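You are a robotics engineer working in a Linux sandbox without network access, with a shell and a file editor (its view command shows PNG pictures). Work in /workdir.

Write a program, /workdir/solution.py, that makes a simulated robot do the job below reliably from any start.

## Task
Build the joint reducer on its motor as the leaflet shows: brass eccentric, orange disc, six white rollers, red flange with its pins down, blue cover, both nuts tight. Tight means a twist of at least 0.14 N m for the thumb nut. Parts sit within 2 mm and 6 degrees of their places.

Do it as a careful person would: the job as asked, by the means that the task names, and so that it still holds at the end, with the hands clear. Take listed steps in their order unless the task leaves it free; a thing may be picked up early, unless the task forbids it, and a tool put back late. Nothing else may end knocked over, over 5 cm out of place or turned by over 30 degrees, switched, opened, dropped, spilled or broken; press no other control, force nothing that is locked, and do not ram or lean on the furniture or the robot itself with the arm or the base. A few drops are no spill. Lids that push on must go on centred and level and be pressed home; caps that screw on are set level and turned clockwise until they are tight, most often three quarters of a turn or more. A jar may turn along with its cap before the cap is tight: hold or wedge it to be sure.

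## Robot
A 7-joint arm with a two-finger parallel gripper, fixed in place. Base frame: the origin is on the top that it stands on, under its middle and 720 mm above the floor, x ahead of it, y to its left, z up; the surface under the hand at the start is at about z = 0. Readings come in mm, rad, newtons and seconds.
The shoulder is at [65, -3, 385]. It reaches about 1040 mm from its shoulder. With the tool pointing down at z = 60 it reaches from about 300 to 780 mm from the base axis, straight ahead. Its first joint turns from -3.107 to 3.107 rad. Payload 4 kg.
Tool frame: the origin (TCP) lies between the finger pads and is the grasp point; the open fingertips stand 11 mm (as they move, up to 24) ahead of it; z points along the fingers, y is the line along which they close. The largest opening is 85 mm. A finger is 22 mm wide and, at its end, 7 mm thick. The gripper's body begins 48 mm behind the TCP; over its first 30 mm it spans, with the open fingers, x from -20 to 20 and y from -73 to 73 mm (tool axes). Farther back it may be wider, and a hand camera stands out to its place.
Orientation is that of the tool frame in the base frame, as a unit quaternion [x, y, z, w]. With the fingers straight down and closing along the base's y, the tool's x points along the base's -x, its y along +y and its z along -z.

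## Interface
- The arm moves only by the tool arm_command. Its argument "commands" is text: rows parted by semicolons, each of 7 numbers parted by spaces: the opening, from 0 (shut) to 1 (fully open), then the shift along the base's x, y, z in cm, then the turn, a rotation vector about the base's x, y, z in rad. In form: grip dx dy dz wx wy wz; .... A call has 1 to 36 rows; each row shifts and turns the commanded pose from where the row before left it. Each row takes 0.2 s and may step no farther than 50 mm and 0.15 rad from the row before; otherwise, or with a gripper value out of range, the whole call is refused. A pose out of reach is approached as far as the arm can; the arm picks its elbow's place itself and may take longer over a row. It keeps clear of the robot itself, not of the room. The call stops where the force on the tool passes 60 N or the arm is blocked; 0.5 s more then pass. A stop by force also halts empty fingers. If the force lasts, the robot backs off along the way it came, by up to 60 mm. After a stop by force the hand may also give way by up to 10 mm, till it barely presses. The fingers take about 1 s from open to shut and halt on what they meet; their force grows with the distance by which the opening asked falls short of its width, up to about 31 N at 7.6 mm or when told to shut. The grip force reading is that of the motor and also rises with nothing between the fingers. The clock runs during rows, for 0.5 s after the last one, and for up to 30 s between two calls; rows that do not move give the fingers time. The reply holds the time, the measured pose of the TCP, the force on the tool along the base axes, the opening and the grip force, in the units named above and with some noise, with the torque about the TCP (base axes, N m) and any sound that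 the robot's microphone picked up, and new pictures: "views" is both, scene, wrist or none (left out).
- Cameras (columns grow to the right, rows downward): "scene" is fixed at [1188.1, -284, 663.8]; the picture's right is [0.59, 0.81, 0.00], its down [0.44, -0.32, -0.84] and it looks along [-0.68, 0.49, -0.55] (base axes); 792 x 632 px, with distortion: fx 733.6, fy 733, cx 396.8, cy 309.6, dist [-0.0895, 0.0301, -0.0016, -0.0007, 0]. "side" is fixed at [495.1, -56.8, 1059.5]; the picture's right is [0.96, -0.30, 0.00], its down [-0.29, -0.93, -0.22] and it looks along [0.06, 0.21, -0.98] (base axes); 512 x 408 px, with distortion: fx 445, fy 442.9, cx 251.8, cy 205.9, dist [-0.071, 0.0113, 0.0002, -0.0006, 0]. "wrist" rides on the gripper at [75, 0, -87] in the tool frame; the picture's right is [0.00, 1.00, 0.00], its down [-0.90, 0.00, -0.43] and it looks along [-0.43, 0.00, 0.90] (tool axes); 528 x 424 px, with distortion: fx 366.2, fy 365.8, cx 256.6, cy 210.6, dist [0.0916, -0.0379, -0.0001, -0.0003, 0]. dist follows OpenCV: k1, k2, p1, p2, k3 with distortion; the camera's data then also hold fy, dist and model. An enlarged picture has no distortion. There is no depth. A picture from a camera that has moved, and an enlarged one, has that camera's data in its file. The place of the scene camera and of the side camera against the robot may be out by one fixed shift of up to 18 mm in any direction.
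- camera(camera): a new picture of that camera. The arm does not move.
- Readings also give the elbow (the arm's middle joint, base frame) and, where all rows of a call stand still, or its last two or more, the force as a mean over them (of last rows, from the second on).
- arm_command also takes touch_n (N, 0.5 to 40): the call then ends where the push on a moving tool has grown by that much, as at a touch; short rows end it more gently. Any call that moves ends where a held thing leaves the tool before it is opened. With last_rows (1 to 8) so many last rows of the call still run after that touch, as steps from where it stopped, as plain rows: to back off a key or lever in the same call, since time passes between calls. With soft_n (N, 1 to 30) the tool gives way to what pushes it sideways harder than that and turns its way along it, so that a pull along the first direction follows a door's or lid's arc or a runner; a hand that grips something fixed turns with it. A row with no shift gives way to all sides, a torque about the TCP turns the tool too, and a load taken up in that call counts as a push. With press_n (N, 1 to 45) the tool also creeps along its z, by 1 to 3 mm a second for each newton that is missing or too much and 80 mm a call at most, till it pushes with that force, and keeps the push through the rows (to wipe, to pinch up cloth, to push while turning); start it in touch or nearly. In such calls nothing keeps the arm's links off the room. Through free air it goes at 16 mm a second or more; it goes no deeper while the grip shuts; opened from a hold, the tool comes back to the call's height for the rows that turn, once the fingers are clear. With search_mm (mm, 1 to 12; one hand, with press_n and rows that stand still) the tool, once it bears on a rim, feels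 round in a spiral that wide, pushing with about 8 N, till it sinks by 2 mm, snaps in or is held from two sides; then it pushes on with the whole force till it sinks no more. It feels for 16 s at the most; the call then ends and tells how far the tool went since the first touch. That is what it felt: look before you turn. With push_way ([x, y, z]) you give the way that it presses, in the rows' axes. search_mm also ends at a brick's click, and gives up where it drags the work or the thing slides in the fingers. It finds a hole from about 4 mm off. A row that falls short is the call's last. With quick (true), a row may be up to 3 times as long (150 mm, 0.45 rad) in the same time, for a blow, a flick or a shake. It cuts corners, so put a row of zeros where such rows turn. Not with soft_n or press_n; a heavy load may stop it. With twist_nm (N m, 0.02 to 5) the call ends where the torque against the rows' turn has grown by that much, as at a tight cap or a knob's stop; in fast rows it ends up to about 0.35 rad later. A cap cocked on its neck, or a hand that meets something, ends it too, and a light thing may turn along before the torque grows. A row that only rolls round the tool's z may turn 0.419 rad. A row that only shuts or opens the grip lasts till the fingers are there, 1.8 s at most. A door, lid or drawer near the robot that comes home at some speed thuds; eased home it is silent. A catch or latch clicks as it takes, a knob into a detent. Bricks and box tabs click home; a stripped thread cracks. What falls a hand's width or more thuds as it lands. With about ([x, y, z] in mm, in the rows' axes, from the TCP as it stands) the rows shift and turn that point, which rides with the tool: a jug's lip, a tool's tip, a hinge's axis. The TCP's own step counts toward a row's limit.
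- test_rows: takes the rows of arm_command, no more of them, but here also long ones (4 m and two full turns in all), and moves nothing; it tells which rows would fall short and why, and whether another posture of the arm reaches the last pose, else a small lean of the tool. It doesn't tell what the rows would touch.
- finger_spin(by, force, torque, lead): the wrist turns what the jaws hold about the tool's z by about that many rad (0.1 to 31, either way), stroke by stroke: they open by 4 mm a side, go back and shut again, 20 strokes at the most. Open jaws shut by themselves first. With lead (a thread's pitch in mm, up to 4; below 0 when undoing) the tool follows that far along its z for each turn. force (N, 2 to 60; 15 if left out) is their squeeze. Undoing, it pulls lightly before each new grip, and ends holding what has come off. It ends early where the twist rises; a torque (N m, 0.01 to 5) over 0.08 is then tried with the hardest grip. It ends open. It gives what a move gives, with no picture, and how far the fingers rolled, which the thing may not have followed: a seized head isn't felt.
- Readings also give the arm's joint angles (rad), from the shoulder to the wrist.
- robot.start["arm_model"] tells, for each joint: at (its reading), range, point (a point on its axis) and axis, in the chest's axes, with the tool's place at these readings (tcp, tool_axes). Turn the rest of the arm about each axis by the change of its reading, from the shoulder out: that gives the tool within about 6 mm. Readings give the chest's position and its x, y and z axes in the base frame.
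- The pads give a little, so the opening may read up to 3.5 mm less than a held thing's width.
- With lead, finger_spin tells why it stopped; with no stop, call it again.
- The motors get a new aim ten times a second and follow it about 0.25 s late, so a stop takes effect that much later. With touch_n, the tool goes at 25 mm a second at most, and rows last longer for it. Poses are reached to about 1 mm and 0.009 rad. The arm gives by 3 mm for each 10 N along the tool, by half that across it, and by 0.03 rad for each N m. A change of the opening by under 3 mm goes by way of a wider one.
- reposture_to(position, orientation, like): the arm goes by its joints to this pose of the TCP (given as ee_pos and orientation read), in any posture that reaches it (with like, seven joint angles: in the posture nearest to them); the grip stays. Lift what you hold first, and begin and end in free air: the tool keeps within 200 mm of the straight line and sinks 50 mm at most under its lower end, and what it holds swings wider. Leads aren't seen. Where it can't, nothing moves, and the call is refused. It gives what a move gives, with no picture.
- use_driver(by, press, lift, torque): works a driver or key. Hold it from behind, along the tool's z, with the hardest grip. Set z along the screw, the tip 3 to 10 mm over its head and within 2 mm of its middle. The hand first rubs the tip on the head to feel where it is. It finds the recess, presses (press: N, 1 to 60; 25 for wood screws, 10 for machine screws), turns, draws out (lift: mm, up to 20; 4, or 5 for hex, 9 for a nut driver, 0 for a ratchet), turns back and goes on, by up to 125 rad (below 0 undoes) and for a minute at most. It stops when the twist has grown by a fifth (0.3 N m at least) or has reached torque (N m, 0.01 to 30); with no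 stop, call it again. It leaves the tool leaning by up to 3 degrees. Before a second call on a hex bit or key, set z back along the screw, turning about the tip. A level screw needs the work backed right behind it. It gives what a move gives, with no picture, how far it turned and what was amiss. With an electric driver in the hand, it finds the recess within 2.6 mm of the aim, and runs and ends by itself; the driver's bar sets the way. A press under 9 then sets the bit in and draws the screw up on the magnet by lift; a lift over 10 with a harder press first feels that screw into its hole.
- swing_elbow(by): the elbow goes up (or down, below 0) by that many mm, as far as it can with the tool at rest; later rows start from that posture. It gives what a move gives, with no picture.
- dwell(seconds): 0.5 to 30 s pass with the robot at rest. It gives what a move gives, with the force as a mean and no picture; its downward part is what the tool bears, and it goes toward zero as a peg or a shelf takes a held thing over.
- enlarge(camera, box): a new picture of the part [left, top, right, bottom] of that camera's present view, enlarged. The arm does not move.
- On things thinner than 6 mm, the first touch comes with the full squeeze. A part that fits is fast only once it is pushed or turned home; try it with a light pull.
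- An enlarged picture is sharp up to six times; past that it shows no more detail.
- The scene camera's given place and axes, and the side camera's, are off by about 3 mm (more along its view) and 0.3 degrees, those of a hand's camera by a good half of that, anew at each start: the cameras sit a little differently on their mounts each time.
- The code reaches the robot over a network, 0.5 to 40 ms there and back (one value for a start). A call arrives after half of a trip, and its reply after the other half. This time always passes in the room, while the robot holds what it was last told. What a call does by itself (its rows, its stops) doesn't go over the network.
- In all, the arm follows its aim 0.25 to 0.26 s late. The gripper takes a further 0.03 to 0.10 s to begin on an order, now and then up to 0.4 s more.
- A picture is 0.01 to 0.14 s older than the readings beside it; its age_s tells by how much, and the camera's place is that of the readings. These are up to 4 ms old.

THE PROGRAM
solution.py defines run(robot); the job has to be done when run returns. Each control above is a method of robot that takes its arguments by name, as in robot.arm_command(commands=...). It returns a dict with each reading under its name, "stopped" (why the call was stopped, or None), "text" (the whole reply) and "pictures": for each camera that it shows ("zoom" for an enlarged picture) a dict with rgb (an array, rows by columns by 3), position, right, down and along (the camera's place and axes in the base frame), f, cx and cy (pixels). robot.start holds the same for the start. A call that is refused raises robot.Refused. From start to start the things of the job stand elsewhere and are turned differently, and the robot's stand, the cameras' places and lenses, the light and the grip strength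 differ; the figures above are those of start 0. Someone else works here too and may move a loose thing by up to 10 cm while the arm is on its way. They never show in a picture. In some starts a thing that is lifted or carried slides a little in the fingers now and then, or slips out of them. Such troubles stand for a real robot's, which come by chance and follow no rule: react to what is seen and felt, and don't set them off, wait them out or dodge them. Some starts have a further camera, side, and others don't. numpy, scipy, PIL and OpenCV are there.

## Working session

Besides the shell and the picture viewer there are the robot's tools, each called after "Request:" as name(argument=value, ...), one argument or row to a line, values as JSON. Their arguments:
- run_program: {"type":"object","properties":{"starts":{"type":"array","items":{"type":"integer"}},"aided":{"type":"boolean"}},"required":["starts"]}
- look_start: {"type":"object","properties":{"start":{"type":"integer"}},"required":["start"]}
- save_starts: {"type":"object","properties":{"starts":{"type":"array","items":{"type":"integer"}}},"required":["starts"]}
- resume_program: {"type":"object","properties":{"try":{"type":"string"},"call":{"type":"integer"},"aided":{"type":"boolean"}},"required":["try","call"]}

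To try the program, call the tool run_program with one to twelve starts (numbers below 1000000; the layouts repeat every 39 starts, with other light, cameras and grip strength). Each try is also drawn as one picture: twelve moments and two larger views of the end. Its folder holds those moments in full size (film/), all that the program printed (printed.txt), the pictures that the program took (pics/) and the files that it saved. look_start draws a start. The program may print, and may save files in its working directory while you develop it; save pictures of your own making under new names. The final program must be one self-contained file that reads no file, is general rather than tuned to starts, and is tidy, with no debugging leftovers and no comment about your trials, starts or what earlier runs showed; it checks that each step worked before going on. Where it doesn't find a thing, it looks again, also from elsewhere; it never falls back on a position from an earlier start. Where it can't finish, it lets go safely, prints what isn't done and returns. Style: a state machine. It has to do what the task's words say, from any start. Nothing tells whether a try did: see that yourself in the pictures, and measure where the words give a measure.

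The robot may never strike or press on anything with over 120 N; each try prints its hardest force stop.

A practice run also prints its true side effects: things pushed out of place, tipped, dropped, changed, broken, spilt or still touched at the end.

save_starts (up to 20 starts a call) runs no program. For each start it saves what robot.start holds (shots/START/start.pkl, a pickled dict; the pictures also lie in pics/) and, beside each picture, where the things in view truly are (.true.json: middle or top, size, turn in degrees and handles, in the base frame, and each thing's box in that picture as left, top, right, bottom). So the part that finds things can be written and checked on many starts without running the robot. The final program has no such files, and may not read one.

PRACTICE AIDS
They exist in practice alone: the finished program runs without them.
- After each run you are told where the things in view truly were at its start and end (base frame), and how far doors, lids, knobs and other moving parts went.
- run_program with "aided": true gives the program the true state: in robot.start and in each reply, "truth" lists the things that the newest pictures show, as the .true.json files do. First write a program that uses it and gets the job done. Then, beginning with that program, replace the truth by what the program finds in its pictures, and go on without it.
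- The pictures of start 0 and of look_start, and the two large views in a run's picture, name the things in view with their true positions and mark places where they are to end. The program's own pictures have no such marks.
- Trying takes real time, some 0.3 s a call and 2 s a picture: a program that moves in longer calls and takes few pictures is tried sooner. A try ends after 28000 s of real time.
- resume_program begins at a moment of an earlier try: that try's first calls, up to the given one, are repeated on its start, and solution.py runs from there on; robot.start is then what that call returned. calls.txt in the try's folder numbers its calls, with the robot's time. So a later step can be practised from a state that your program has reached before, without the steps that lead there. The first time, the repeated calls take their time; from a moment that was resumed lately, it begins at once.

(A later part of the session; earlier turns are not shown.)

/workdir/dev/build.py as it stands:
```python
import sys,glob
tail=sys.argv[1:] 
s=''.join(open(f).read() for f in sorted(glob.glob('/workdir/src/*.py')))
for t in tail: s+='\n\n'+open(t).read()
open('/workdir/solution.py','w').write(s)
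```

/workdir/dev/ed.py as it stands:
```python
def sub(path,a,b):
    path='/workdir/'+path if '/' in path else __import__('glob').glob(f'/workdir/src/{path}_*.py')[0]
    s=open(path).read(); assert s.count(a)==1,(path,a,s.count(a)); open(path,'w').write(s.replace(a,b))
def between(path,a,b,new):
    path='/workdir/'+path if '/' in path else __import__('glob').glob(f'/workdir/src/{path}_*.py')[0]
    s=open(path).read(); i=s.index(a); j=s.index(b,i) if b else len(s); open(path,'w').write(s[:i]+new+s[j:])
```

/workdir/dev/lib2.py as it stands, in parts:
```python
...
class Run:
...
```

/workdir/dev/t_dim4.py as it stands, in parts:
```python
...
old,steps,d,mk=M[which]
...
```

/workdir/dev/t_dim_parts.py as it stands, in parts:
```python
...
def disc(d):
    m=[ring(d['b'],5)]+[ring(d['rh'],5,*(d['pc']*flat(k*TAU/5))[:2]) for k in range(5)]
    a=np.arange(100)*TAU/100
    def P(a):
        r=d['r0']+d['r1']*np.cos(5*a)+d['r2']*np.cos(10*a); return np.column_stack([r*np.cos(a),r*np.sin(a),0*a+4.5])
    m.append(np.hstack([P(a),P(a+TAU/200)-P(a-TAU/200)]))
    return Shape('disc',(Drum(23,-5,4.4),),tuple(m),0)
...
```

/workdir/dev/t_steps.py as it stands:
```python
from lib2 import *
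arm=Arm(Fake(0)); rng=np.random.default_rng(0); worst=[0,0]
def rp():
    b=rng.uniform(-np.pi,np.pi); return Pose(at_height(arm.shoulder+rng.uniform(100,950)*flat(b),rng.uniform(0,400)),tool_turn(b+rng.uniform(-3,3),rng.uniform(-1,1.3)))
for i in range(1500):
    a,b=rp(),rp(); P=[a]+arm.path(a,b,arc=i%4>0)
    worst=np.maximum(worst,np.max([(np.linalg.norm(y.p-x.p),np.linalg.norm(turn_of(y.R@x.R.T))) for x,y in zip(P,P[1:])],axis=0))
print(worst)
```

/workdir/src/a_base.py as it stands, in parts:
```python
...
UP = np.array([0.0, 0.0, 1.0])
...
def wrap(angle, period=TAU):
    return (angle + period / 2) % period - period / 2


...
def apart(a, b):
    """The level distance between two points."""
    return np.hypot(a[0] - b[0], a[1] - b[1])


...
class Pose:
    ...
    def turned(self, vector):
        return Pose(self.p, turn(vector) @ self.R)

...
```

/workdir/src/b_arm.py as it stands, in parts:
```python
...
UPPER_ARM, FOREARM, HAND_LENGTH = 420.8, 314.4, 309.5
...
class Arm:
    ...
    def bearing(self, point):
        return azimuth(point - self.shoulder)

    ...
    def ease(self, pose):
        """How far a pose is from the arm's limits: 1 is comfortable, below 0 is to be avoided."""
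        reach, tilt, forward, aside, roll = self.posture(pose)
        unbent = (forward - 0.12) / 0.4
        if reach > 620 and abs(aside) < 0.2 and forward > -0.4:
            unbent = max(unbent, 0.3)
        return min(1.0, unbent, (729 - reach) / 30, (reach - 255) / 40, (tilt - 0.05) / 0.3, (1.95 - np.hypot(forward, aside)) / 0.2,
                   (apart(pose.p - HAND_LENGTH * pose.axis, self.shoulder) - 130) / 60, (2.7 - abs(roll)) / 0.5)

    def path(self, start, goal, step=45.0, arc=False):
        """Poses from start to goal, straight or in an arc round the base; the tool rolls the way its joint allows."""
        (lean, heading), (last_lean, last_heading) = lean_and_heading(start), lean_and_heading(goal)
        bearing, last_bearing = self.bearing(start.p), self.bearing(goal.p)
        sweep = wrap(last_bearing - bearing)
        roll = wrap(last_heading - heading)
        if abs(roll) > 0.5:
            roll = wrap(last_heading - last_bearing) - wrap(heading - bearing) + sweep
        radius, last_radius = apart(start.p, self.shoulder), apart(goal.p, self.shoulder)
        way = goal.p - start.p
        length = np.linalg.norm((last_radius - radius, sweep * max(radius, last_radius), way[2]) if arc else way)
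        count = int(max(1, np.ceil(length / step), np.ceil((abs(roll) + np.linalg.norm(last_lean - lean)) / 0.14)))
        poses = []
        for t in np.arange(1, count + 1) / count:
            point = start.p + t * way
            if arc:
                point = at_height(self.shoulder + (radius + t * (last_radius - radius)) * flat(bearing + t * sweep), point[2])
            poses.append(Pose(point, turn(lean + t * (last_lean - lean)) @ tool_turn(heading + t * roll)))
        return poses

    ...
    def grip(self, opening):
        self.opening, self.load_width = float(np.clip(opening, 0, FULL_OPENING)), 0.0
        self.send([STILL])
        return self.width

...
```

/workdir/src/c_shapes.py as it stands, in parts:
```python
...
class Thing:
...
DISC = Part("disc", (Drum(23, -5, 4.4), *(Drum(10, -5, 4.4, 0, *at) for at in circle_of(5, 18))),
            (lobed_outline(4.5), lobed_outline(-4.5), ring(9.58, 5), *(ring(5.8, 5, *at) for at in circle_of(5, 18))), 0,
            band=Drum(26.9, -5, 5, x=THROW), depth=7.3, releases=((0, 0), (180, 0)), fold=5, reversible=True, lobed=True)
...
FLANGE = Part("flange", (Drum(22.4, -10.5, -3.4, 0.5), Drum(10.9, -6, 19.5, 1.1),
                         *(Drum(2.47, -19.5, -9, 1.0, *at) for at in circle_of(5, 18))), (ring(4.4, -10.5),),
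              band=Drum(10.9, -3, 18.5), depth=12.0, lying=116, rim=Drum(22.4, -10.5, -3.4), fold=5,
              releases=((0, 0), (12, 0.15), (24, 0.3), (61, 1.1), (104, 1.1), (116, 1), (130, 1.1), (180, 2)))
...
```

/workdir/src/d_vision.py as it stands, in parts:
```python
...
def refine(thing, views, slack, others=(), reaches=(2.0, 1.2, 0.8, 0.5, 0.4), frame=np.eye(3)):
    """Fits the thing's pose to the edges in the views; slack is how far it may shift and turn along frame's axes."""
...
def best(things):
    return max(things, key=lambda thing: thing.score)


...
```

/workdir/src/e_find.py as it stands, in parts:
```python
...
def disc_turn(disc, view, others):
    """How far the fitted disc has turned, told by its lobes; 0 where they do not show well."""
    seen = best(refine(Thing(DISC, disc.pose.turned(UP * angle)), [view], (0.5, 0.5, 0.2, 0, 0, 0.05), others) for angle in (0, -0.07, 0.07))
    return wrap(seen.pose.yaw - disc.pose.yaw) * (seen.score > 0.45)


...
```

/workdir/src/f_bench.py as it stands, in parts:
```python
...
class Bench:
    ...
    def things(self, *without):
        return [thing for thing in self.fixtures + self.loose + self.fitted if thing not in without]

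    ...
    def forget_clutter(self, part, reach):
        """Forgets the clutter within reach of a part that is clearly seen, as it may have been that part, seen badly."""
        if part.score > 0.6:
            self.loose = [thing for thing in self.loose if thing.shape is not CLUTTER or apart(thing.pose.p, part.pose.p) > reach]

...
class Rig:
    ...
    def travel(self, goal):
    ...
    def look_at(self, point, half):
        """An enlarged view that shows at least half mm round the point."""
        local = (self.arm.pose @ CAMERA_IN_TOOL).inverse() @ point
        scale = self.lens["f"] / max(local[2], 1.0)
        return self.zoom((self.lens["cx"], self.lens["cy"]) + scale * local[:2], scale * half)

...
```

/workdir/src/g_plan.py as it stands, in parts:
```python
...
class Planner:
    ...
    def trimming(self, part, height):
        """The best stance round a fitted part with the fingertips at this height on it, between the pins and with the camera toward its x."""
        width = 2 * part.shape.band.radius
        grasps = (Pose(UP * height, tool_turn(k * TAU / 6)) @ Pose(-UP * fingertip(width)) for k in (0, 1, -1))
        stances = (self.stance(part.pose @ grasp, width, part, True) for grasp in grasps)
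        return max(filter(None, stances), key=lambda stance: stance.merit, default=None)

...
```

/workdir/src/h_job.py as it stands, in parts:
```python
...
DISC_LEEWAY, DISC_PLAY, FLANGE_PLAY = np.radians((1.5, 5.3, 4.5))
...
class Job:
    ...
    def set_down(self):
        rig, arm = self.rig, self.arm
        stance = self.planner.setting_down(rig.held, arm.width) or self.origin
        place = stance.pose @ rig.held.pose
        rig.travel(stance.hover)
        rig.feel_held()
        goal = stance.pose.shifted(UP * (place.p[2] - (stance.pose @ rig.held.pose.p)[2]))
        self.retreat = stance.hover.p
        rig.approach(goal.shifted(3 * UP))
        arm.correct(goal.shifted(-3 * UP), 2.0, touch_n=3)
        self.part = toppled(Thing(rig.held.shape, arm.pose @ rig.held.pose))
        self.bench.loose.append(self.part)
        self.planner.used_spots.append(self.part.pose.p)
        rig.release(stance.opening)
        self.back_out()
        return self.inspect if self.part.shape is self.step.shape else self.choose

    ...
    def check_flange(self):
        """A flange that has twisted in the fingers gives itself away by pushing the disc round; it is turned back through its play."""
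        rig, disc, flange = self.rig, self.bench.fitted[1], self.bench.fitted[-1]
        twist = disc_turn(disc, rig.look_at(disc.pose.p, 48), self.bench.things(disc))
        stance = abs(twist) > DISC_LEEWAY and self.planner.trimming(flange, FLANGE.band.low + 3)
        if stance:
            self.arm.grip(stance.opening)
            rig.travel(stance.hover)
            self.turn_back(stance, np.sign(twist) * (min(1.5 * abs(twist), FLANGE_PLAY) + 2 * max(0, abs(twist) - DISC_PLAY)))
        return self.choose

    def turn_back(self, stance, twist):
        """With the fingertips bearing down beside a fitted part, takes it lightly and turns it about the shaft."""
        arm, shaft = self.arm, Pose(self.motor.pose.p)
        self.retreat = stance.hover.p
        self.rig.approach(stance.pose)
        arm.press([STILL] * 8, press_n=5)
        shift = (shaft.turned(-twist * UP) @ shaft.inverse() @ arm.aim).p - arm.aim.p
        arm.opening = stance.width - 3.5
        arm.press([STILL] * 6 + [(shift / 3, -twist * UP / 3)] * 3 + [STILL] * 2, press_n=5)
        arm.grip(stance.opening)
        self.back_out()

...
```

View /workdir/my/a.png

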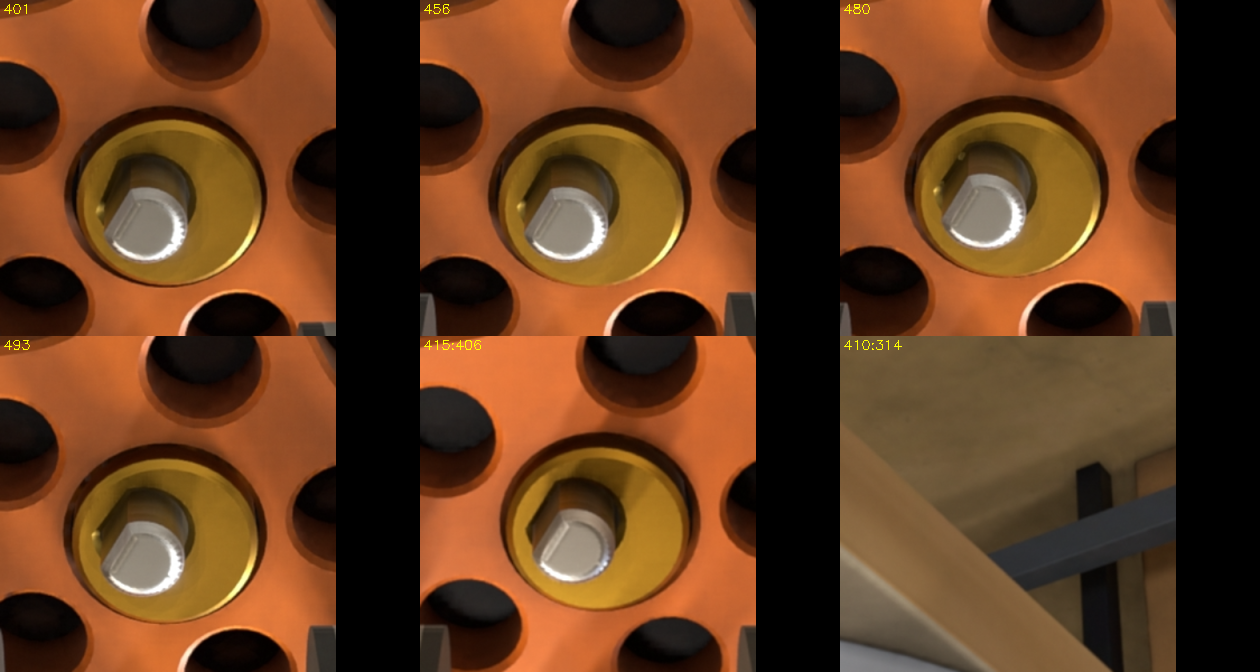

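```bash
cd /workdir/dev && export OMP_NUM_THREADS=1 OPENBLAS_NUM_THREADS=1 && python3 - <<'E'
from ed import *
sub('b','''        sweep = wrap(last_bearing - bearing)
''','''        sweep = last_bearing - bearing
''')
sub('b','straight or in an arc round the base;','straight or in an arc in front of the base;')
sub('b','''(apart(pose.p - HAND_LENGTH * pose.axis, self.shoulder) - 130) / 60, (2.7 - abs(roll)) / 0.5)''',
'''(apart(wrist, self.shoulder) - 130) / 60, (2.5 - abs(self.bearing(wrist))) / 0.4, (2.7 - abs(roll)) / 0.5)''')
sub('b','''        unbent = (forward - 0.12) / 0.4
''','''        wrist, unbent = pose.p - HAND_LENGTH * pose.axis, (forward - 0.12) / 0.4
''')
between('h','''        twist = disc_turn(disc''','''    def turn_back''','''        for leeway in (DISC_LEEWAY, DISC_PLAY, DISC_PLAY):
            twist = disc_turn(disc, rig.look_at(disc.pose.p, 48), self.bench.things(disc))
            stance = abs(twist) > leeway and self.planner.trimming(flange, FLANGE.band.low + 3)
            if not stance:
                break
            self.arm.grip(stance.opening)
            rig.travel(stance.hover)
            self.turn_back(stance, np.sign(twist) * (min(1.5 * abs(twist), FLANGE_PLAY) + 2 * max(0, abs(twist) - DISC_PLAY)))
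        return self.choose

''')
sub('e','''    seen = best(refine(Thing(DISC, disc.pose.turned(UP * angle)), [view], (0.5, 0.5, 0.2, 0, 0, 0.05), others) for angle in (0, -0.07, 0.07))
''','''    guesses = (Thing(DISC, disc.pose.turned(UP * angle)) for angle in np.linspace(-0.14, 0.14, 5))
    seen = best(refine(guess, [view], (0.5, 0.5, 0.2, 0, 0, 0.05), others) for guess in guesses)
''')
E
python3 t_steps.py; python3 - <<'E'
from lib2 import *
for run in sorted(glob.glob('/workdir/runs/03[678]*')):
    R=Run(os.path.basename(run))
    for st in [s for s in R.states if s['state']=='check_flange']:
        job=R.job(st['n'],'check_flange'); v=R[st['n']+1]; d=job.bench.fitted[1]; T=[t for t in v.truth if t['name']=='lobed disc'][0]
        o=[]
        for sl,re in (((0.5,0.5,0.2,0,0,0.05),(2.0,1.2,.8,.5,.4)),((1,1,0.5,0.01,0.01,0.1),(2.0,1.2,.8,.5,.4))):
            f=[refine(Thing(DISC,d.pose.turned(UP*a)),[v],sl,job.bench.things(d),re) for a in np.linspace(-.14,.14,5)]
            o.append(' '.join(f'{np.degrees(wrap(x.pose.yaw-d.pose.yaw)):.1f}/{x.score*100:.0f}' for x in f))
        print(R.run,'true %.0f'%wrap(T['yaw']+180-np.degrees(d.pose.yaw),72),T['tilt'],(T['centre']-d.pose.p).round(1),*o,sep=' | ')
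E
grep -n "" ../runs/038_start415/log.txt | grep -A42 "\[10\] verify" | grep -v "choose\|recover" | cut -c1-200
```

```text
[44.99  0.14]
036_start402 | true 0 | 0 | [-3.  -1.3  0. ] | -1.7/60 0.1/67 0.1/67 0.1/67 1.4/65 | -0.2/72 -0.1/73 -0.1/73 -0.1/73 -0.0/73
037_start408 | true 6 | 0 | [1.  0.2 0. ] | -7.0/27 -0.2/40 5.9/67 5.8/67 6.0/67 | -6.9/27 -0.4/41 5.7/71 5.8/71 5.7/71
037_start409 | true 3 | 0 | [-1.2 -0.9  0. ] | -7.6/32 0.8/60 2.6/66 2.7/66 2.8/67 | -9.3/30 2.6/70 2.7/70 2.7/70 2.7/70
037_start410 | true -2 | 0 | [-0.2 -1.3  0. ] | -6.8/44 -2.3/59 -2.3/60 -0.0/58 3.5/36 | -6.9/44 -2.3/60 -2.3/60 -2.3/61 3.1/37
037_start411 | true 5 | 0 | [ 0.  -0.3  0. ] | -4.6/24 2.5/58 2.8/59 5.3/69 5.3/69 | 1.0/48 2.7/57 5.2/71 5.3/71 5.3/71
037_start412 | true 5 | 0 | [0.9 0.5 0. ] | -6.2/22 2.6/57 5.1/64 5.1/65 5.2/65 | -5.3/23 3.4/58 5.1/69 5.1/69 5.1/69
038_start409 | true 3 | 0 | [-1.2 -1.   0. ] | -7.8/29 0.7/63 3.1/63 3.3/64 3.2/63 | -8.1/25 2.9/68 3.1/70 3.1/70 3.1/70
038_start413 | true -8 | 0 | [-2.2 -0.3  0. ] | -7.8/72 -7.6/71 -6.6/69 3.0/26 8.0/17 | -7.8/75 -7.8/75 -7.5/76 3.0/24 7.9/16
038_start414 | true 0 | 0 | [-1.9  0.5  0. ] | -2.6/64 -0.3/65 -0.3/65 -0.2/65 -0.1/65 | -2.3/64 -0.4/73 -0.4/73 -0.4/73 -0.3/73
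038_start415 | true 9 | 0 | [-3.6 -0.8  0. ] | -8.2/18 -0.4/30 5.7/58 5.9/59 8.6/65 | -8.0/18 1.6/38 5.7/60 8.7/67 8.8/67
038_start416 | true 0 | 0 | [ 1.1 -0.9  0. ] | -2.6/58 -0.8/58 0.0/55 0.7/56 5.5/34 | -1.1/60 -0.6/59 -0.3/64 -0.3/64 5.2/35
228:510-512 [10] verify 0s 
230:   ident [517, 515] nut[627 244  21]t0s62 d [-0.1 -0.6 -0.1] err[0.9 0.3 0.5] truetilt 0
231:512-518 [10] inspect 1s 
232:518-518 [10] plan 44s 
233:518-518 [10] make_room 1s !!! Trouble: the fingers cannot get at the nut
236:   ident [522, 520] nut[546 152  14]t0s63 d [-0.1  0.  -0.4] err[1.3 0.6 0.7] truetilt 0
237:518-523 [10] inspect 1s 
238:523-523 [10] plan 1s seat=True lean0 m1.75 w25 o34 h[ 0.   0.  28.6]
239:   held 530 [-0.5  0.1 29.5] d [-0.8  0.1 -0. ] [-0.1  0.4 -0. ] s0.54 w24.7 err[ 1.   0.4 -0.1] truetilt 0
240:523-531 [10] pick 0s 
241:   held 533 [-0.5  0.  29.6] d [-0.  -0.1  0.1] [-0.1  0.1 -0. ] s0.54 w24.7 err[ 1.3  0.5 -0.2] truetilt 0
242:531-533 [10] carry 1s 
243:      539 arm_command {'touch_n': 4} p [542.8 255.2 150.1] w 24.7 |  stopped in row 4: the force on the tool changed by as much as was asked; the commanded pose now lies on the row's line, as far 
244:      540 arm_command {'push_way': [0, 0, -1], 'press_n': 12, 'search_mm': 3} p [542.2 254.8 146.2] w 24.7 |  stopped in row 3: it sank and bears again, or is held from two sides; the commanded po
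245:533-540 [10] insert 0s [-0.6 -0.1  5.9]
246:      541 finger_spin {'by': 30, 'torque': 0.2, 'lead': 1.0} p [541.5 254.9 144.2] w 36.6 |  fingers rolled: 15.01 strokes: 6
247:      542 finger_spin {'by': 30, 'torque': 0.2, 'lead': 1.0} p [541.6 255.5 142.9] w 37.8 |  fingers rolled: 15.708 strokes: 6
248:      543 finger_spin {'by': 30, 'torque': 0.2, 'lead': 1.0} p [541.6 255.5 142.7] w 37.8 |  fingers rolled: 6.51 strokes: 5 stopped: the twist at the wrist rose to the torque asked for
249:540-543 [10] screw 0s 
250:   verify [0.1 0.2 0.5] yaw-0.0 s0.58 [58, 49, 11, 8, 9, 6, 3, -5, -6, -7] err[1.  0.6 0.5] truetilt 0
251:543-545 [11] verify 0s 
253:   ident [550, 548] nut[626 244  21]t0s55 d [-0.5  0.2  0.4] err[0.4 0.5 0.4] truetilt 0
254:545-551 [11] inspect 1s 
255:551-551 [11] plan 43s 
256:551-551 [11] make_room 1s !!! Trouble: the fingers cannot get at the nut
259:   ident [555, 553] nut[626 244  21]t0s53 d [-0.2 -0.3 -0.4] err[ 0.2  0.2 -0.4] truetilt 0
260:551-556 [11] inspect 4s 
261:556-556 [11] plan 43s 
262:556-556 [11] make_room 1s !!! Trouble: the fingers cannot get at the nut
265:   ident [561, 559] nut[627 245  22]t0s55 d [0.3 0.4 0.6] err[0.5 0.6 0.6] truetilt 0
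266:556-562 [11] inspect 1s 
267:562-562 [11] plan 42s 
268:562-562 [11] make_room 1s !!! Trouble: the fingers cannot get at the nut
```

```bash
cd /workdir/dev && python3 - <<'E'
from ed import *
sub('e','''[view], (0.5, 0.5, 0.2, 0, 0, 0.05), others) for guess in guesses)''','''[view], (1, 1, 0.5, 0.01, 0.01, 0.1), others) for guess in guesses)''')
sub('f','if part.score > 0.6:\n            self.loose = [','if part.score > 0.5:\n            self.loose = [')
sub('h','''        self.planner.used_spots.append(self.part.pose.p)
''','')
sub('h','''        place = stance.pose @ rig.held.pose
''','''        place = stance.pose @ rig.held.pose
        self.planner.used_spots.append(place.p)
''')
E
cd .. && python3 dev/build.py dev/hooks.py
```

```text
(no output)
```

Request:
run_program(
  starts=[417,418,419,420,421,422,423,424],
  aided=true,
)

```text
start 417: the program ran to its end; ended at 1079 s after 534 calls; force stops 0; side effects: none; picture: runs/039_start417/film.png
truly, at the start (base frame, mm): brass eccentric middle [431.0, 206.0, 6.0], turned -175.0 degrees; lobed disc middle [332.0, -117.0, 22.0], turned -110.0 degrees; ring roller middle [477.0, -1.0, 10.0], turned -39.0 degrees; ring roller middle [585.0, 173.0, 10.0], turned -106.0 degrees; ring roller middle [529.0, -11.0, 10.0], turned -118.0 degrees; ring roller middle [407.0, 56.0, 18.0], turned 10.0 degrees; ring roller middle [354.0, 148.0, 10.0], turned -53.0 degrees; ring roller middle [250.0, 242.0, 10.0], turned -148.0 degrees; output flange middle [158.0, -136.0, 20.0], turned 112.0 degrees; reducer cover middle [216.0, -240.0, 9.0], turned -43.0 degrees; thumb nut middle [248.0, 113.0, 13.0], turned 73.0 degrees; thumb nut middle [634.0, 103.0, 13.0], turned -144.0 degrees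; peg holder middle [499.0, 124.0, 8.0], turned -135.0 degrees; power connector middle [598.0, 258.0, 11.0], turned -140.0 degrees; reducer leaflet middle [549.0, -195.0, 133.0], turned -133.0 degrees; plug-in relay middle [682.0, 244.0, 17.0], turned -129.0 degrees
truly, at the end (base frame, mm): brass eccentric middle [373.0, 12.0, 78.0], turned -134.0 degrees; lobed disc middle [372.0, 12.0, 77.0], turned 8.0 degrees; ring roller middle [343.0, 23.0, 82.0], turned -1.0 degrees; ring roller middle [383.0, -18.0, 82.0], turned 90.0 degrees; ring roller middle [398.0, 37.0, 82.0], turned -19.0 degrees; ring roller middle [366.0, 46.0, 82.0], turned -130.0 degrees; ring roller middle [407.0, 5.0, 82.0], turned 92.0 degrees; output flange middle [375.0, 14.0, 95.0], turned 81.0 degrees; reducer cover middle [375.0, 14.0, 101.0], turned -75.0 degrees; thumb nut middle [398.0, 37.0, 111.0], turned -67.0 degrees; thumb nut middle [351.0, -9.0, 111.0], turned -73.0 degrees; reducer leaflet middle [549.0, -195.0, 133.0], turned -133.0 degrees; peg holder middle [499.0, 124.0, 8.0], turned -135.0 degrees; disc holder middle [305.0, -100.0, 11.0], turned -125.0 degrees; power connector middle [598.0, 258.0, 11.0], turned -140.0 degrees
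The reducer is built.
calls 534 cpu 70

start 418: the program ran to its end; ended at 1250 s after 644 calls; force stops 0; side effects: none; picture: runs/039_start418/film.png
truly, at the start (base frame, mm): brass eccentric middle [278.0, 429.0, 6.0], turned -1.0 degrees; lobed disc middle [392.0, 625.0, 22.0], turned 69.0 degrees; ring roller middle [249.0, 300.0, 10.0], turned -157.0 degrees; ring roller middle [344.0, 477.0, 10.0], turned 25.0 degrees; ring roller middle [109.0, 299.0, 10.0], turned 95.0 degrees; ring roller middle [216.0, 669.0, 10.0], turned 170.0 degrees; ring roller middle [303.0, 391.0, 10.0], turned 81.0 degrees; ring roller middle [318.0, 673.0, 10.0], turned -85.0 degrees; output flange middle [539.0, 623.0, 20.0], turned -2.0 degrees; reducer cover middle [443.0, 793.0, 9.0], turned 111.0 degrees; thumb nut middle [202.0, 480.0, 13.0], turned 33.0 degrees; thumb nut middle [86.0, 340.0, 13.0], turned -93.0 degrees; disc holder middle [418.0, 608.0, 11.0], turned 54.0 degrees
truly, at the end (base frame, mm): brass eccentric middle [263.0, 553.0, 78.0], turned 46.0 degrees; lobed disc middle [262.0, 552.0, 77.0], turned 46.0 degrees; ring roller middle [253.0, 584.0, 82.0], turned 143.0 degrees; ring roller middle [238.0, 528.0, 82.0], turned 93.0 degrees; ring roller middle [230.0, 560.0, 82.0], turned 131.0 degrees; ring roller middle [285.0, 575.0, 82.0], turned -133.0 degrees; ring roller middle [270.0, 520.0, 82.0], turned -87.0 degrees; ring roller middle [294.0, 543.0, 82.0], turned -100.0 degrees; output flange middle [262.0, 552.0, 95.0], turned -97.0 degrees; reducer cover middle [261.0, 552.0, 101.0], turned -75.0 degrees; thumb nut middle [238.0, 528.0, 111.0], turned 2.0 degrees; thumb nut middle [285.0, 575.0, 111.0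], turned 22.0 degrees; disc holder middle [418.0, 608.0, 11.0], turned 54.0 degrees; reducer leaflet middle [33.0, 715.0, 133.0], turned 46.0 degrees; peg holder middle [138.0, 442.0, 8.0], turned 45.0 degrees
The reducer is built.
calls 644 cpu 114

start 419: the program ran to its end; ended at 1276 s after 567 calls; force stops 0; side effects: none; picture: runs/039_start419/film.png
truly, at the start (base frame, mm): brass eccentric middle [473.0, -4.0, 6.0], turned -115.0 degrees; lobed disc middle [551.0, -222.0, 22.0], turned -14.0 degrees; ring roller middle [580.0, 26.0, 10.0], turned 50.0 degrees; ring roller middle [440.0, 69.0, 19.0], turned 6.0 degrees; ring roller middle [564.0, -45.0, 10.0], turned -180.0 degrees; ring roller middle [329.0, -198.0, 10.0], turned 98.0 degrees; ring roller middle [602.0, -130.0, 10.0], turned -101.0 degrees; ring roller middle [442.0, 157.0, 19.0], turned -46.0 degrees; output flange middle [401.0, -216.0, 20.0], turned 37.0 degrees; reducer cover middle [790.0, -234.0, 9.0], turned -173.0 degrees; thumb nut middle [326.0, -1.0, 13.0], turned -34.0 degrees; thumb nut middle [397.0, -117.0, 13.0], turned -151.0 degrees; reducer leaflet middle [709.0, 94.0, 133.0], turned -45.0 degrees; peg holder middle [422.0, 84.0, 8.0], turned -61.0 degrees; mainboard leaflet middle [335.0, 483.0, 133.0], turned -45.0 degrees; plug-in relay middle [251.0, 187.0, 17.0], turned -39.0 degrees
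truly, at the end (base frame, mm): 
Not done: roller, flange, cover, nut, nut
calls 567 cpu 579 2:carry:ped out of the fingers 6:inspect:ler where one was seen 7:inspect:ler where one was seen 7:make_room:nnot get at the roller 7:inspect:ler where one was seen 7:make_room:nnot get at the roller 7:make_room:nnot get at the roller 7:make_room:nnot get at the roller 7:make_room:nnot get at the roller 7:make_room:nnot get at the roller 7:make_room:nnot get at the roller 7:make_room:nnot get at t

start 420: the program ran to its end; ended at 1287 s after 693 calls; force stops 0; side effects: none; picture: runs/039_start420/film.png
truly, at the start (base frame, mm): brass eccentric middle [376.0, 757.0, 6.0], turned -30.0 degrees; lobed disc middle [350.0, 652.0, 22.0], turned 63.0 degrees; ring roller middle [28.0, 390.0, 10.0], turned -83.0 degrees; ring roller middle [161.0, 415.0, 7.0], turned 148.0 degrees; ring roller middle [-4.0, 432.0, 10.0], turned -106.0 degrees; ring roller middle [156.0, 224.0, 7.0], turned 147.0 degrees; ring roller middle [173.0, 439.0, 10.0], turned 47.0 degrees; ring roller middle [224.0, 656.0, 10.0], turned -53.0 degrees; output flange middle [300.0, 453.0, 20.0], turned -53.0 degrees; reducer cover middle [318.0, 835.0, 9.0], turned 167.0 degrees; thumb nut middle [-17.0, 362.0, 13.0], turned 58.0 degrees; thumb nut middle [121.0, 548.0, 13.0], turned -69.0 degrees; peg holder middle [158.0, 319.0, 8.0], turned 58.0 degrees; disc holder middle [374.0, 633.0, 11.0], turned 48.0 degrees
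truly, at the end (base frame, mm): brass eccentric middle [228.0, 518.0, 78.0], turned 45.0 degrees; lobed disc middle [227.0, 516.0, 77.0], turned 45.0 degrees; ring roller middle [258.0, 508.0, 82.0], turned -97.0 degrees; ring roller middle [218.0, 548.0, 82.0], turned 125.0 degrees; ring roller middle [249.0, 540.0, 82.0], turned -59.0 degrees; ring roller middle [203.0, 493.0, 82.0], turned -71.0 degrees; ring roller middle [235.0, 484.0, 82.0], turned -113.0 degrees; output flange middle [226.0, 516.0, 95.0], turned -170.0 degrees; reducer cover middle [226.0, 516.0, 101.0], turned 104.0 degrees; thumb nut middle [250.0, 540.0, 111.0], turned 63.0 degrees; thumb nut middle [203.0, 493.0, 111.0], turned -59.0 degrees; disc holder middle [374.0, 633.0, 11.0], turned 48.0 degrees; reducer leaflet middle [-14.0, 690.0, 133.0], turned 40.0 degrees; peg holder middle [158.0, 319.0, 8.0], turned 58.0 degrees
The reducer is built.
calls 693 cpu 108 0:carry:ped out of the fingers

start 421: the program ran to its end; ended at 1101 s after 561 calls; force stops 0; side effects: none; picture: runs/039_start421/film.png
truly, at the start (base frame, mm): brass eccentric middle [897.0, 214.0, 6.0], turned 28.0 degrees; lobed disc middle [741.0, 266.0, 22.0], turned 38.0 degrees; ring roller middle [325.0, 253.0, 10.0], turned -16.0 degrees; ring roller middle [448.0, 364.0, 10.0], turned -95.0 degrees; ring roller middle [642.0, 246.0, 7.0], turned -112.0 degrees; ring roller middle [577.0, 342.0, 10.0], turned -96.0 degrees; ring roller middle [304.0, 138.0, 10.0], turned 171.0 degrees; ring roller middle [575.0, 430.0, 10.0], turned 93.0 degrees; output flange middle [514.0, 176.0, 20.0], turned -91.0 degrees; reducer cover middle [545.0, 76.0, 9.0], turned 129.0 degrees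; thumb nut middle [650.0, 405.0, 13.0], turned -148.0 degrees; thumb nut middle [389.0, 424.0, 13.0], turned 99.0 degrees; plug-in relay middle [195.0, 310.0, 17.0], turned 6.0 degrees; mainboard leaflet middle [45.0, 579.0, 133.0], turned 0.0 degrees; power connector middle [245.0, 240.0, 11.0], turned -5.0 degrees; motor connector middle [190.0, 225.0, 11.0], turned 3.0 degrees
truly, at the end (base frame, mm): brass eccentric middle [578.0, 255.0, 78.0], turned 0.0 degrees; lobed disc middle [579.0, 255.0, 77.0], turned 144.0 degrees; ring roller middle [608.0, 255.0, 82.0], turned -1.0 degrees; ring roller middle [558.0, 227.0, 82.0], turned 146.0 degrees; ring roller middle [559.0, 284.0, 82.0], turned 44.0 degrees; ring roller middle [542.0, 256.0, 82.0], turned 99.0 degrees; ring roller middle [592.0, 284.0, 82.0], turned 51.0 degrees; ring roller middle [591.0, 226.0, 82.0], turned 18.0 degrees; output flange middle [575.0, 255.0, 95.0], turned 144.0 degrees; reducer cover middle [575.0, 255.0, 101.0], turned 119.0 degrees; thumb nut middle [542.0, 255.0, 111.0], turned -172.0 degrees; thumb nut middle [608.0, 255.0, 111.0], turned 59.0 degrees; disc holder middle [754.0, 238.0, 11.0], turned 23.0 degrees; peg holder middle [410.0, 265.0, 8.0], turned 0.0 degrees; reducer leaflet middle [603.0, 577.0, 133.0], turned 0.0 degrees
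The reducer is built.
calls 561 cpu 76

start 422: the program ran to its end; ended at 1209 s after 581 calls; force stops 0; side effects: cy roller6 on the floor; picture: runs/039_start422/film.png
truly, at the start (base frame, mm): brass eccentric middle [793.0, 133.0, 6.0], turned -159.0 degrees; lobed disc middle [690.0, 268.0, 22.0], turned 24.0 degrees; ring roller middle [503.0, 164.0, 10.0], turned -127.0 degrees; ring roller middle [426.0, 366.0, 10.0], turned -147.0 degrees; ring roller middle [562.0, 392.0, 10.0], turned -6.0 degrees; ring roller middle [609.0, 282.0, 7.0], turned -88.0 degrees; ring roller middle [621.0, 248.0, 10.0], turned -173.0 degrees; ring roller middle [452.0, 292.0, 7.0], turned 84.0 degrees; output flange middle [574.0, 155.0, 20.0], turned -71.0 degrees; reducer cover middle [834.0, 262.0, 9.0], turned 34.0 degrees; thumb nut middle [393.0, 147.0, 13.0], turned 4.0 degrees; thumb nut middle [303.0, 83.0, 13.0], turned -10.0 degrees
truly, at the end (base frame, mm): 
Not done: roller, flange, cover, nut, nut
calls 581 cpu 570 2:carry:ped out of the fingers 7:set_down:ped out of the fingers 7:inspect:ler where one was seen 7:make_room:nnot get at the roller 7:make_room:nnot get at the roller 7:inspect:ler where one was seen 7:make_room:nnot get at the roller 7:make_room:nnot get at the roller 7:make_room:nnot get at the roller 7:make_room:nnot get at the roller 7:make_room:nnot get at the roller 7:make_room:nnot get at

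start 423: the program ran to its end; ended at 1163 s after 601 calls; force stops 0; side effects: none; picture: runs/039_start423/film.png
truly, at the start (base frame, mm): brass eccentric middle [296.0, 537.0, 9.0], turned -70.0 degrees; lobed disc middle [277.0, 656.0, 22.0], turned 53.0 degrees; ring roller middle [-21.0, 478.0, 10.0], turned 58.0 degrees; ring roller middle [32.0, 405.0, 19.0], turned 73.0 degrees; ring roller middle [32.0, 227.0, 10.0], turned -60.0 degrees; ring roller middle [167.0, 316.0, 10.0], turned -1.0 degrees; ring roller middle [17.0, 345.0, 10.0], turned 92.0 degrees; ring roller middle [227.0, 752.0, 10.0], turned 159.0 degrees; output flange middle [465.0, 609.0, 20.0], turned -98.0 degrees; reducer cover middle [391.0, 707.0, 9.0], turned -99.0 degrees; thumb nut middle [291.0, 443.0, 13.0], turned 155.0 degrees; thumb nut middle [253.0, 356.0, 13.0], turned 15.0 degrees
truly, at the end (base frame, mm): brass eccentric middle [228.0, 518.0, 78.0], turned 47.0 degrees; lobed disc middle [228.0, 520.0, 77.0], turned -99.0 degrees; ring roller middle [250.0, 539.0, 82.0], turned 88.0 degrees; ring roller middle [235.0, 485.0, 82.0], turned 20.0 degrees; ring roller middle [194.0, 525.0, 82.0], turned -30.0 degrees; ring roller middle [203.0, 493.0, 82.0], turned -49.0 degrees; ring roller middle [218.0, 548.0, 82.0], turned 78.0 degrees; ring roller middle [258.0, 508.0, 82.0], turned 144.0 degrees; output flange middle [226.0, 517.0, 95.0], turned -171.0 degrees; reducer cover middle [226.0, 517.0, 101.0], turned -135.0 degrees; thumb nut middle [203.0, 493.0, 111.0], turned 75.0 degrees; thumb nut middle [250.0, 540.0, 111.0], turned -10.0 degrees; disc holder middle [298.0, 632.0, 11.0], turned 38.0 degrees; peg holder middle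 [103.0, 407.0, 8.0], turned 45.0 degrees; reducer leaflet middle [-33.0, 657.0, 133.0], turned 44.0 degrees
The reducer is built.
calls 601 cpu 87 3:carry:ped out of the fingers 3:verify:ler is not on its seat

start 424: the program ran to its end; ended at 1008 s after 503 calls; force stops 0; side effects: none; picture: runs/039_start424/film.png
truly, at the start (base frame, mm): brass eccentric middle [417.0, 317.0, 6.0], turned 152.0 degrees; lobed disc middle [299.0, 133.0, 22.0], turned -83.0 degrees; ring roller middle [241.0, 453.0, 19.0], turned 54.0 degrees; ring roller middle [232.0, 560.0, 10.0], turned -69.0 degrees; ring roller middle [324.0, 403.0, 19.0], turned 164.0 degrees; ring roller middle [51.0, 275.0, 10.0], turned -132.0 degrees; ring roller middle [157.0, 312.0, 10.0], turned 146.0 degrees; ring roller middle [359.0, 207.0, 10.0], turned -70.0 degrees; output flange middle [409.0, 111.0, 20.0], turned -73.0 degrees; reducer cover middle [362.0, -37.0, 9.0], turned 143.0 degrees; thumb nut middle [380.0, 263.0, 13.0], turned 137.0 degrees; thumb nut middle [259.0, 509.0, 22.0], turned 76.0 degrees; reducer leaflet middle [571.0, 308.0, 133.0], turned -90.0 degrees; disc holder middle [267.0, 136.0, 11.0], turned -98.0 degrees; peg holder middle [306.0, 454.0, 8.0], turned -95.0 degrees
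truly, at the end (base frame, mm): brass eccentric middle [255.0, 273.0, 78.0], turned -90.0 degrees; lobed disc middle [253.0, 273.0, 77.0], turned -18.0 degrees; ring roller middle [284.0, 259.0, 82.0], turned 115.0 degrees; ring roller middle [283.0, 292.0, 82.0], turned 67.0 degrees; ring roller middle [227.0, 291.0, 82.0], turned 149.0 degrees; ring roller middle [255.0, 242.0, 82.0], turned -12.0 degrees; ring roller middle [255.0, 308.0, 82.0], turned 101.0 degrees; ring roller middle [226.0, 259.0, 82.0], turned 22.0 degrees; output flange middle [255.0, 275.0, 95.0], turned -161.0 degrees; reducer cover middle [255.0, 275.0, 101.0], turned -90.0 degrees; thumb nut middle [255.0, 308.0, 111.0], turned -131.0 degrees; thumb nut middle [255.0, 242.0, 111.0], turned 142.0 degrees; reducer leaflet middle [571.0, 308.0, 133.0], turned -90.0 degrees; peg holder middle [306.0, 454.0, 8.0], turned -95.0 degrees; disc holder middle [267.0, 136.0, 11.0], turned -98.0 degrees; power connector middle [240.0, 605.0, 11.0], turned -95.0 degrees
The reducer is built.
calls 503 cpu 66
```

```bash
cd /workdir; f=runs/039_start419/log.txt; sed -n 5p $f | cut -c1-500; grep -m1 -B6 -A8 "Dropped" $f | cut -c1-230; echo ...; grep -A200 -m1 "\[6\] choose" $f | grep -v "choose\|recover\|plan\|held" | cut -c1-170 | head -50
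```

```text
   stock + cove[ 790 -232    9]t0s80 disc[ 553 -221   21]t0s87 flan[ 401 -214   21]t0s80 ecce[473  -3   6]t0s81 nut[325   0  14]t0s65 nut[ 397 -115   14]t0s72 roll[ 602 -128    9]t0s77 roll[439  70  19]t0s76 roll[563 -44  10]t0s78 roll[579  27  10]t0s82 roll[441 159  19]t0s80 roll[ 328 -197   11]t0s78 roll[237 189  11]t68s69 clut[124 199   0] clut[237 105   0] clut[187 133   0]  - 
   ident [107, 105] roll[563 -44  10]t0s74 d [-0.3  0.5 -0.3] err[-0.6  1.2  0.1] truetilt 0
102-108 [2] inspect 1s 
108-108 [2] plan 1s seat=True lean0 m1.75 w14 o23 h[ 0.  0. 27.]
   held 118 [-0.3  0.  27.8] d [-0.5  0.   0. ] [-0.1  0.   0. ] s0.51 w13.2 err[-0.1  1.1 -0.2] truetilt 0
108-119 [2] pick 0s 
      120 arm_command {} p [486.5 -85.2 161.6] w 0.2 |  heard: thud stopped in row 16: the held thing left the tool; the commanded pose is now the measured one
119-120 [2] carry 0s !!! Dropped: the part slipped out of the fingers
120-120 [2] recover 0s 
   stock + roll[574  24  10]t0s72 nut[580  27  18]t127s54  - roll[580  27  10]t0s82
120-125 [2] search 1s 
125-125 [2] choose 0s roll[ 602 -129    9]t0s77
   ident [129, 127] roll[ 602 -129   11]t0s74 d [0.  0.1 1.3] err[0.  0.9 0.5] truetilt 0
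125-130 [2] inspect 1s 
130-130 [2] plan 1s seat=True lean0 m1.75 w14 o23 h[ 0.  0. 27.]
   held 139 [-0.9  0.  28. ] d [-0.8  0.   0. ] [-0.1 -0.1 -0. ] s0.51 w13.4 err[-0.8  1.2 -0. ] truetilt 0
...
   ident [306, 304] roll[588  40   8]t90s74 d [ 0.4 -0.1 -0.3] err[0.3 1.2 0.6] truetilt 90
301-307 [6] inspect 2s 
307-307 [6] make_room 0s drag roll[588  40   8]t90s74 [-7.  12.1  0. ] lean0
      313 arm_command {'push_way': [0, 0, -1], 'press_n': 6} p [588.7  38.4  37.2] w 0.0 | 
307-316 [6] drag 0s 
   stock + roll[586  44   7]t91s82 roll[ 527 -109   10]t69s62  - 
316-323 [6] search 4s 
   ident [327, 325] roll[ 530 -111   15]t91s30 d [ 2.4 -2.   5. ] err[ 25.5  31.8 -67. ] truetilt 0
323-327 [6] inspect 4s !!! Trouble: there is no roller where one was seen
   ident [332, 329] roll[586  44   7]t90s75 d [ 0.5  0.3 -0.6] err[ 0.2  1.4 -0.3] truetilt 90
327-333 [6] inspect 2s 
333-333 [6] make_room 0s drag roll[586  44   7]t90s75 [-9.9  9.9  0. ] lean0
      346 arm_command {'push_way': [0, 0, -1], 'press_n': 6} p [586.3  43.   37.2] w 0.0 | 
333-349 [6] drag 0s 
   stock + roll[578  52   8]t88s84  - 
349-354 [6] search 3s 
   ident [358, 356] roll[578  52   7]t90s72 d [ 0.6  0.4 -1. ] err[0.4 1.3 0.1] truetilt 90
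354-359 [6] inspect 2s 
359-359 [6] make_room 0s drag roll[578  52   7]t90s72 [-43.5 -11.6   0. ] lean0
      366 arm_command {'push_way': [0, 0, -1], 'press_n': 6} p [578.9  51.1  37.1] w 0.0 | 
359-369 [6] drag 0s 
   stock + roll[536  37   7]t89s83  - 
369-374 [6] search 2s 
   ident [379, 376] roll[536  36   7]t90s69 d [ 0.3 -0.7 -0.2] err[ 0.4  0.8 -0.1] truetilt 90
374-380 [6] inspect 2s 
380-394 [6] pick 0s 
      404 arm_command {'touch_n': 3} p [602.8 -57.2  24.7] w 19.9 |  stopped in row 4: the force on the tool changed by as much as was asked; the commanded pose now lies 
394-406 [6] set_down 0s 
   ident [411, 409] roll[602 -55   7]t90s76 d [ 0.1  1.3 -0.2] err[-0.5  1.7 -0.4] truetilt 90
   stock +   - roll[521 -96  22]t63s47
406-412 [6] inspect 2s 
412-421 [6] pick 0s 
      427 arm_command {'touch_n': 3} p [ 642.2 -164.7   21.2] w 14.0 |  stopped in row 3: the force on the tool changed by as much as was asked; the commanded pose now li
421-429 [6] set_down 0s 
   ident [434, 432] roll[ 648 -145   10]t0s68 d [-0.7 -0.8 -0.1] 
429-435 [6] inspect 1s 
435-446 [6] pick 0s 
446-448 [6] carry 1s 
448-455 [6] insert 0s [ 0.  -0.5 -0.1]
   verify [ 0.1 -0.1  0.2] yaw0.0 s0.63 [63, 20, 17, 6, 0, 4, 5, -3, -3, -7] 
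455-457 [7] verify 0s 
   ident [462, 460] roll[248 188  13]t33s21 d [11.1 -0.5  2.3] 
457-462 [7] inspect 2s !!! Trouble: there is no roller where one was seen
   ident [466, 464] roll[574  23  10]t0s73 d [-0.1  0.1  0.1] 
462-467 [7] inspect 1s 
467-467 [7] make_room 0s inspect roll[574  23  10]t0s81 None
   ident [471, 469] roll[574  23  10]t0s71 d [ 0.4 -0.  -0.1] 
467-472 [7] inspect 1s 
472-472 [7] make_room 0s !!! Trouble: the fingers cannot get at the roller
   ident [476, 474] roll[521 -93  19]t48s28 d [1.8 7.6 8.3] 
```

```bash
cd /workdir && f=runs/039_start422/log.txt; grep -B9 -A40 "set_down.*Dropped" $f | grep -v "choose\|recover" | cut -c1-230; cat dev/t_drops.py
```

```text
   held 438 [-0.5  0.3 18.5] d [-0.   0.2 -1.3] [-0.   1.3  0. ] s0.52 w13.5 
      442 arm_command {'touch_n': 3} p [480.2 374.7  24.7] w 13.5 |  stopped in row 3: the force on the tool changed by as much as was asked; the commanded pose now lies on the row's line, as far along as the tool got
436-444 [7] set_down 0s 
   ident [449, 447] roll[479 374   7]t90s69 d [-0.9 -1.1  0.6] 
444-450 [7] inspect 1s 
450-450 [7] plan 2s seat=False lean28 m0.80 w14 o23 h[ 0.  0. 23.]
   held 460 [ 0. -0. 22.] d [-0.5 -0.  -0. ] [ 0.  -0.1 -0. ] s0.55 w14.0 
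450-461 [7] pick 0s 
      462 arm_command {} p [635.   61.8 168. ] w 0.1 |  heard: thud, thud stopped in row 36: the held thing left the tool; the commanded pose is now the measured one
461-462 [7] set_down 0s !!! Dropped: the part slipped out of the fingers
462-467 [7] search 0s 
   ident [471, 469] roll[138 314   8]t91s33 d [ 4.2 11.1 -2.6] 
467-471 [7] inspect 2s !!! Trouble: there is no roller where one was seen
   stock + nut[829 256  35]t31s58 nut[302  83  14]t0s63 nut[392 147  14]t0s64 clut[192 241   0] clut[136 226   0]  - 
471-499 [7] survey 5s moto[524 256   0]t0s100 leaf[590 448   0]t0s62 leaf[-10 483   0]t0s62 peg [359 265   0]t0s75 disc[695 238   0]t0s73 ground5736
499-503 [7] search_motor 20s roll[557 256  83]t5s68
   ident [507, 505] roll[556 255  82]t0s59 d [-0.6 -0.3 -1.5] 
503-508 [7] inspect 1s 
508-508 [7] plan 34s 
508-508 [7] make_room 1s !!! Trouble: the fingers cannot get at the roller
   ident [512, 510] roll[557 256  82]t0s63 d [ 0.4  0.3 -0.3] 
508-513 [7] inspect 1s 
513-513 [7] plan 34s 
513-513 [7] make_room 1s !!! Trouble: the fingers cannot get at the roller
   ident [517, 515] roll[556 256  81]t0s54 d [-1.2 -0.  -0.6] 
513-517 [7] inspect 2s !!! Trouble: there is no roller where one was seen
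517-521 [7] search 1s 
521-525 [7] search_motor 18s roll[490 256  83]t0s71
   ident [529, 527] roll[490 255  82]t0s53 d [-0.6 -0.2 -0.6] 
525-530 [7] inspect 2s 
530-530 [7] plan 33s 
530-530 [7] make_room 1s !!! Trouble: the fingers cannot get at the roller
   ident [534, 532] roll[490 255  81]t0s64 d [-0.1 -0.3 -0.8] 
530-535 [7] inspect 1s 
535-535 [7] plan 32s 
535-535 [7] make_room 1s !!! Trouble: the fingers cannot get at the roller
   ident [539, 537] roll[491 255  83]t1s51 d [ 1.1 -0.6  0.6] 
from lib2 import *
import re
for d in sorted(glob.glob('/workdir/runs/02[0-9]_*')+glob.glob('/workdir/runs/03[0-9]_*')):
    if sys.argv[1:] and os.path.basename(d)[:3] not in sys.argv[1:]: continue
    try: L=open(d+'/log.txt').read().split('\n'); R=Run(os.path.basename(d))
    except Exception: continue
    for i,l in enumerate(L):
        if 'Dropped' in l:
            m=re.match(r'(\d+)-(\d+) \[(\d+)\] (\w+)',l); st=R.state(int(m[2]),'recover'); mo=th(st['fix'][1]); s0=R.state(int(m[1]),'pick')
            nxt=[x for x in L[i:i+14] if 'stock' in x][:1]
            print(d[14:],m[3],m[4],'tool z %.0f'%st['tool'][0][2],'from motor %.0f'%apart(st['tool'][0],mo.pose.p),'from pick %.0f'%apart(st['tool'][0],s0['part'][1]),st['tool'][0][:2].round(),(nxt or [''])[0].strip()[:60])
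```

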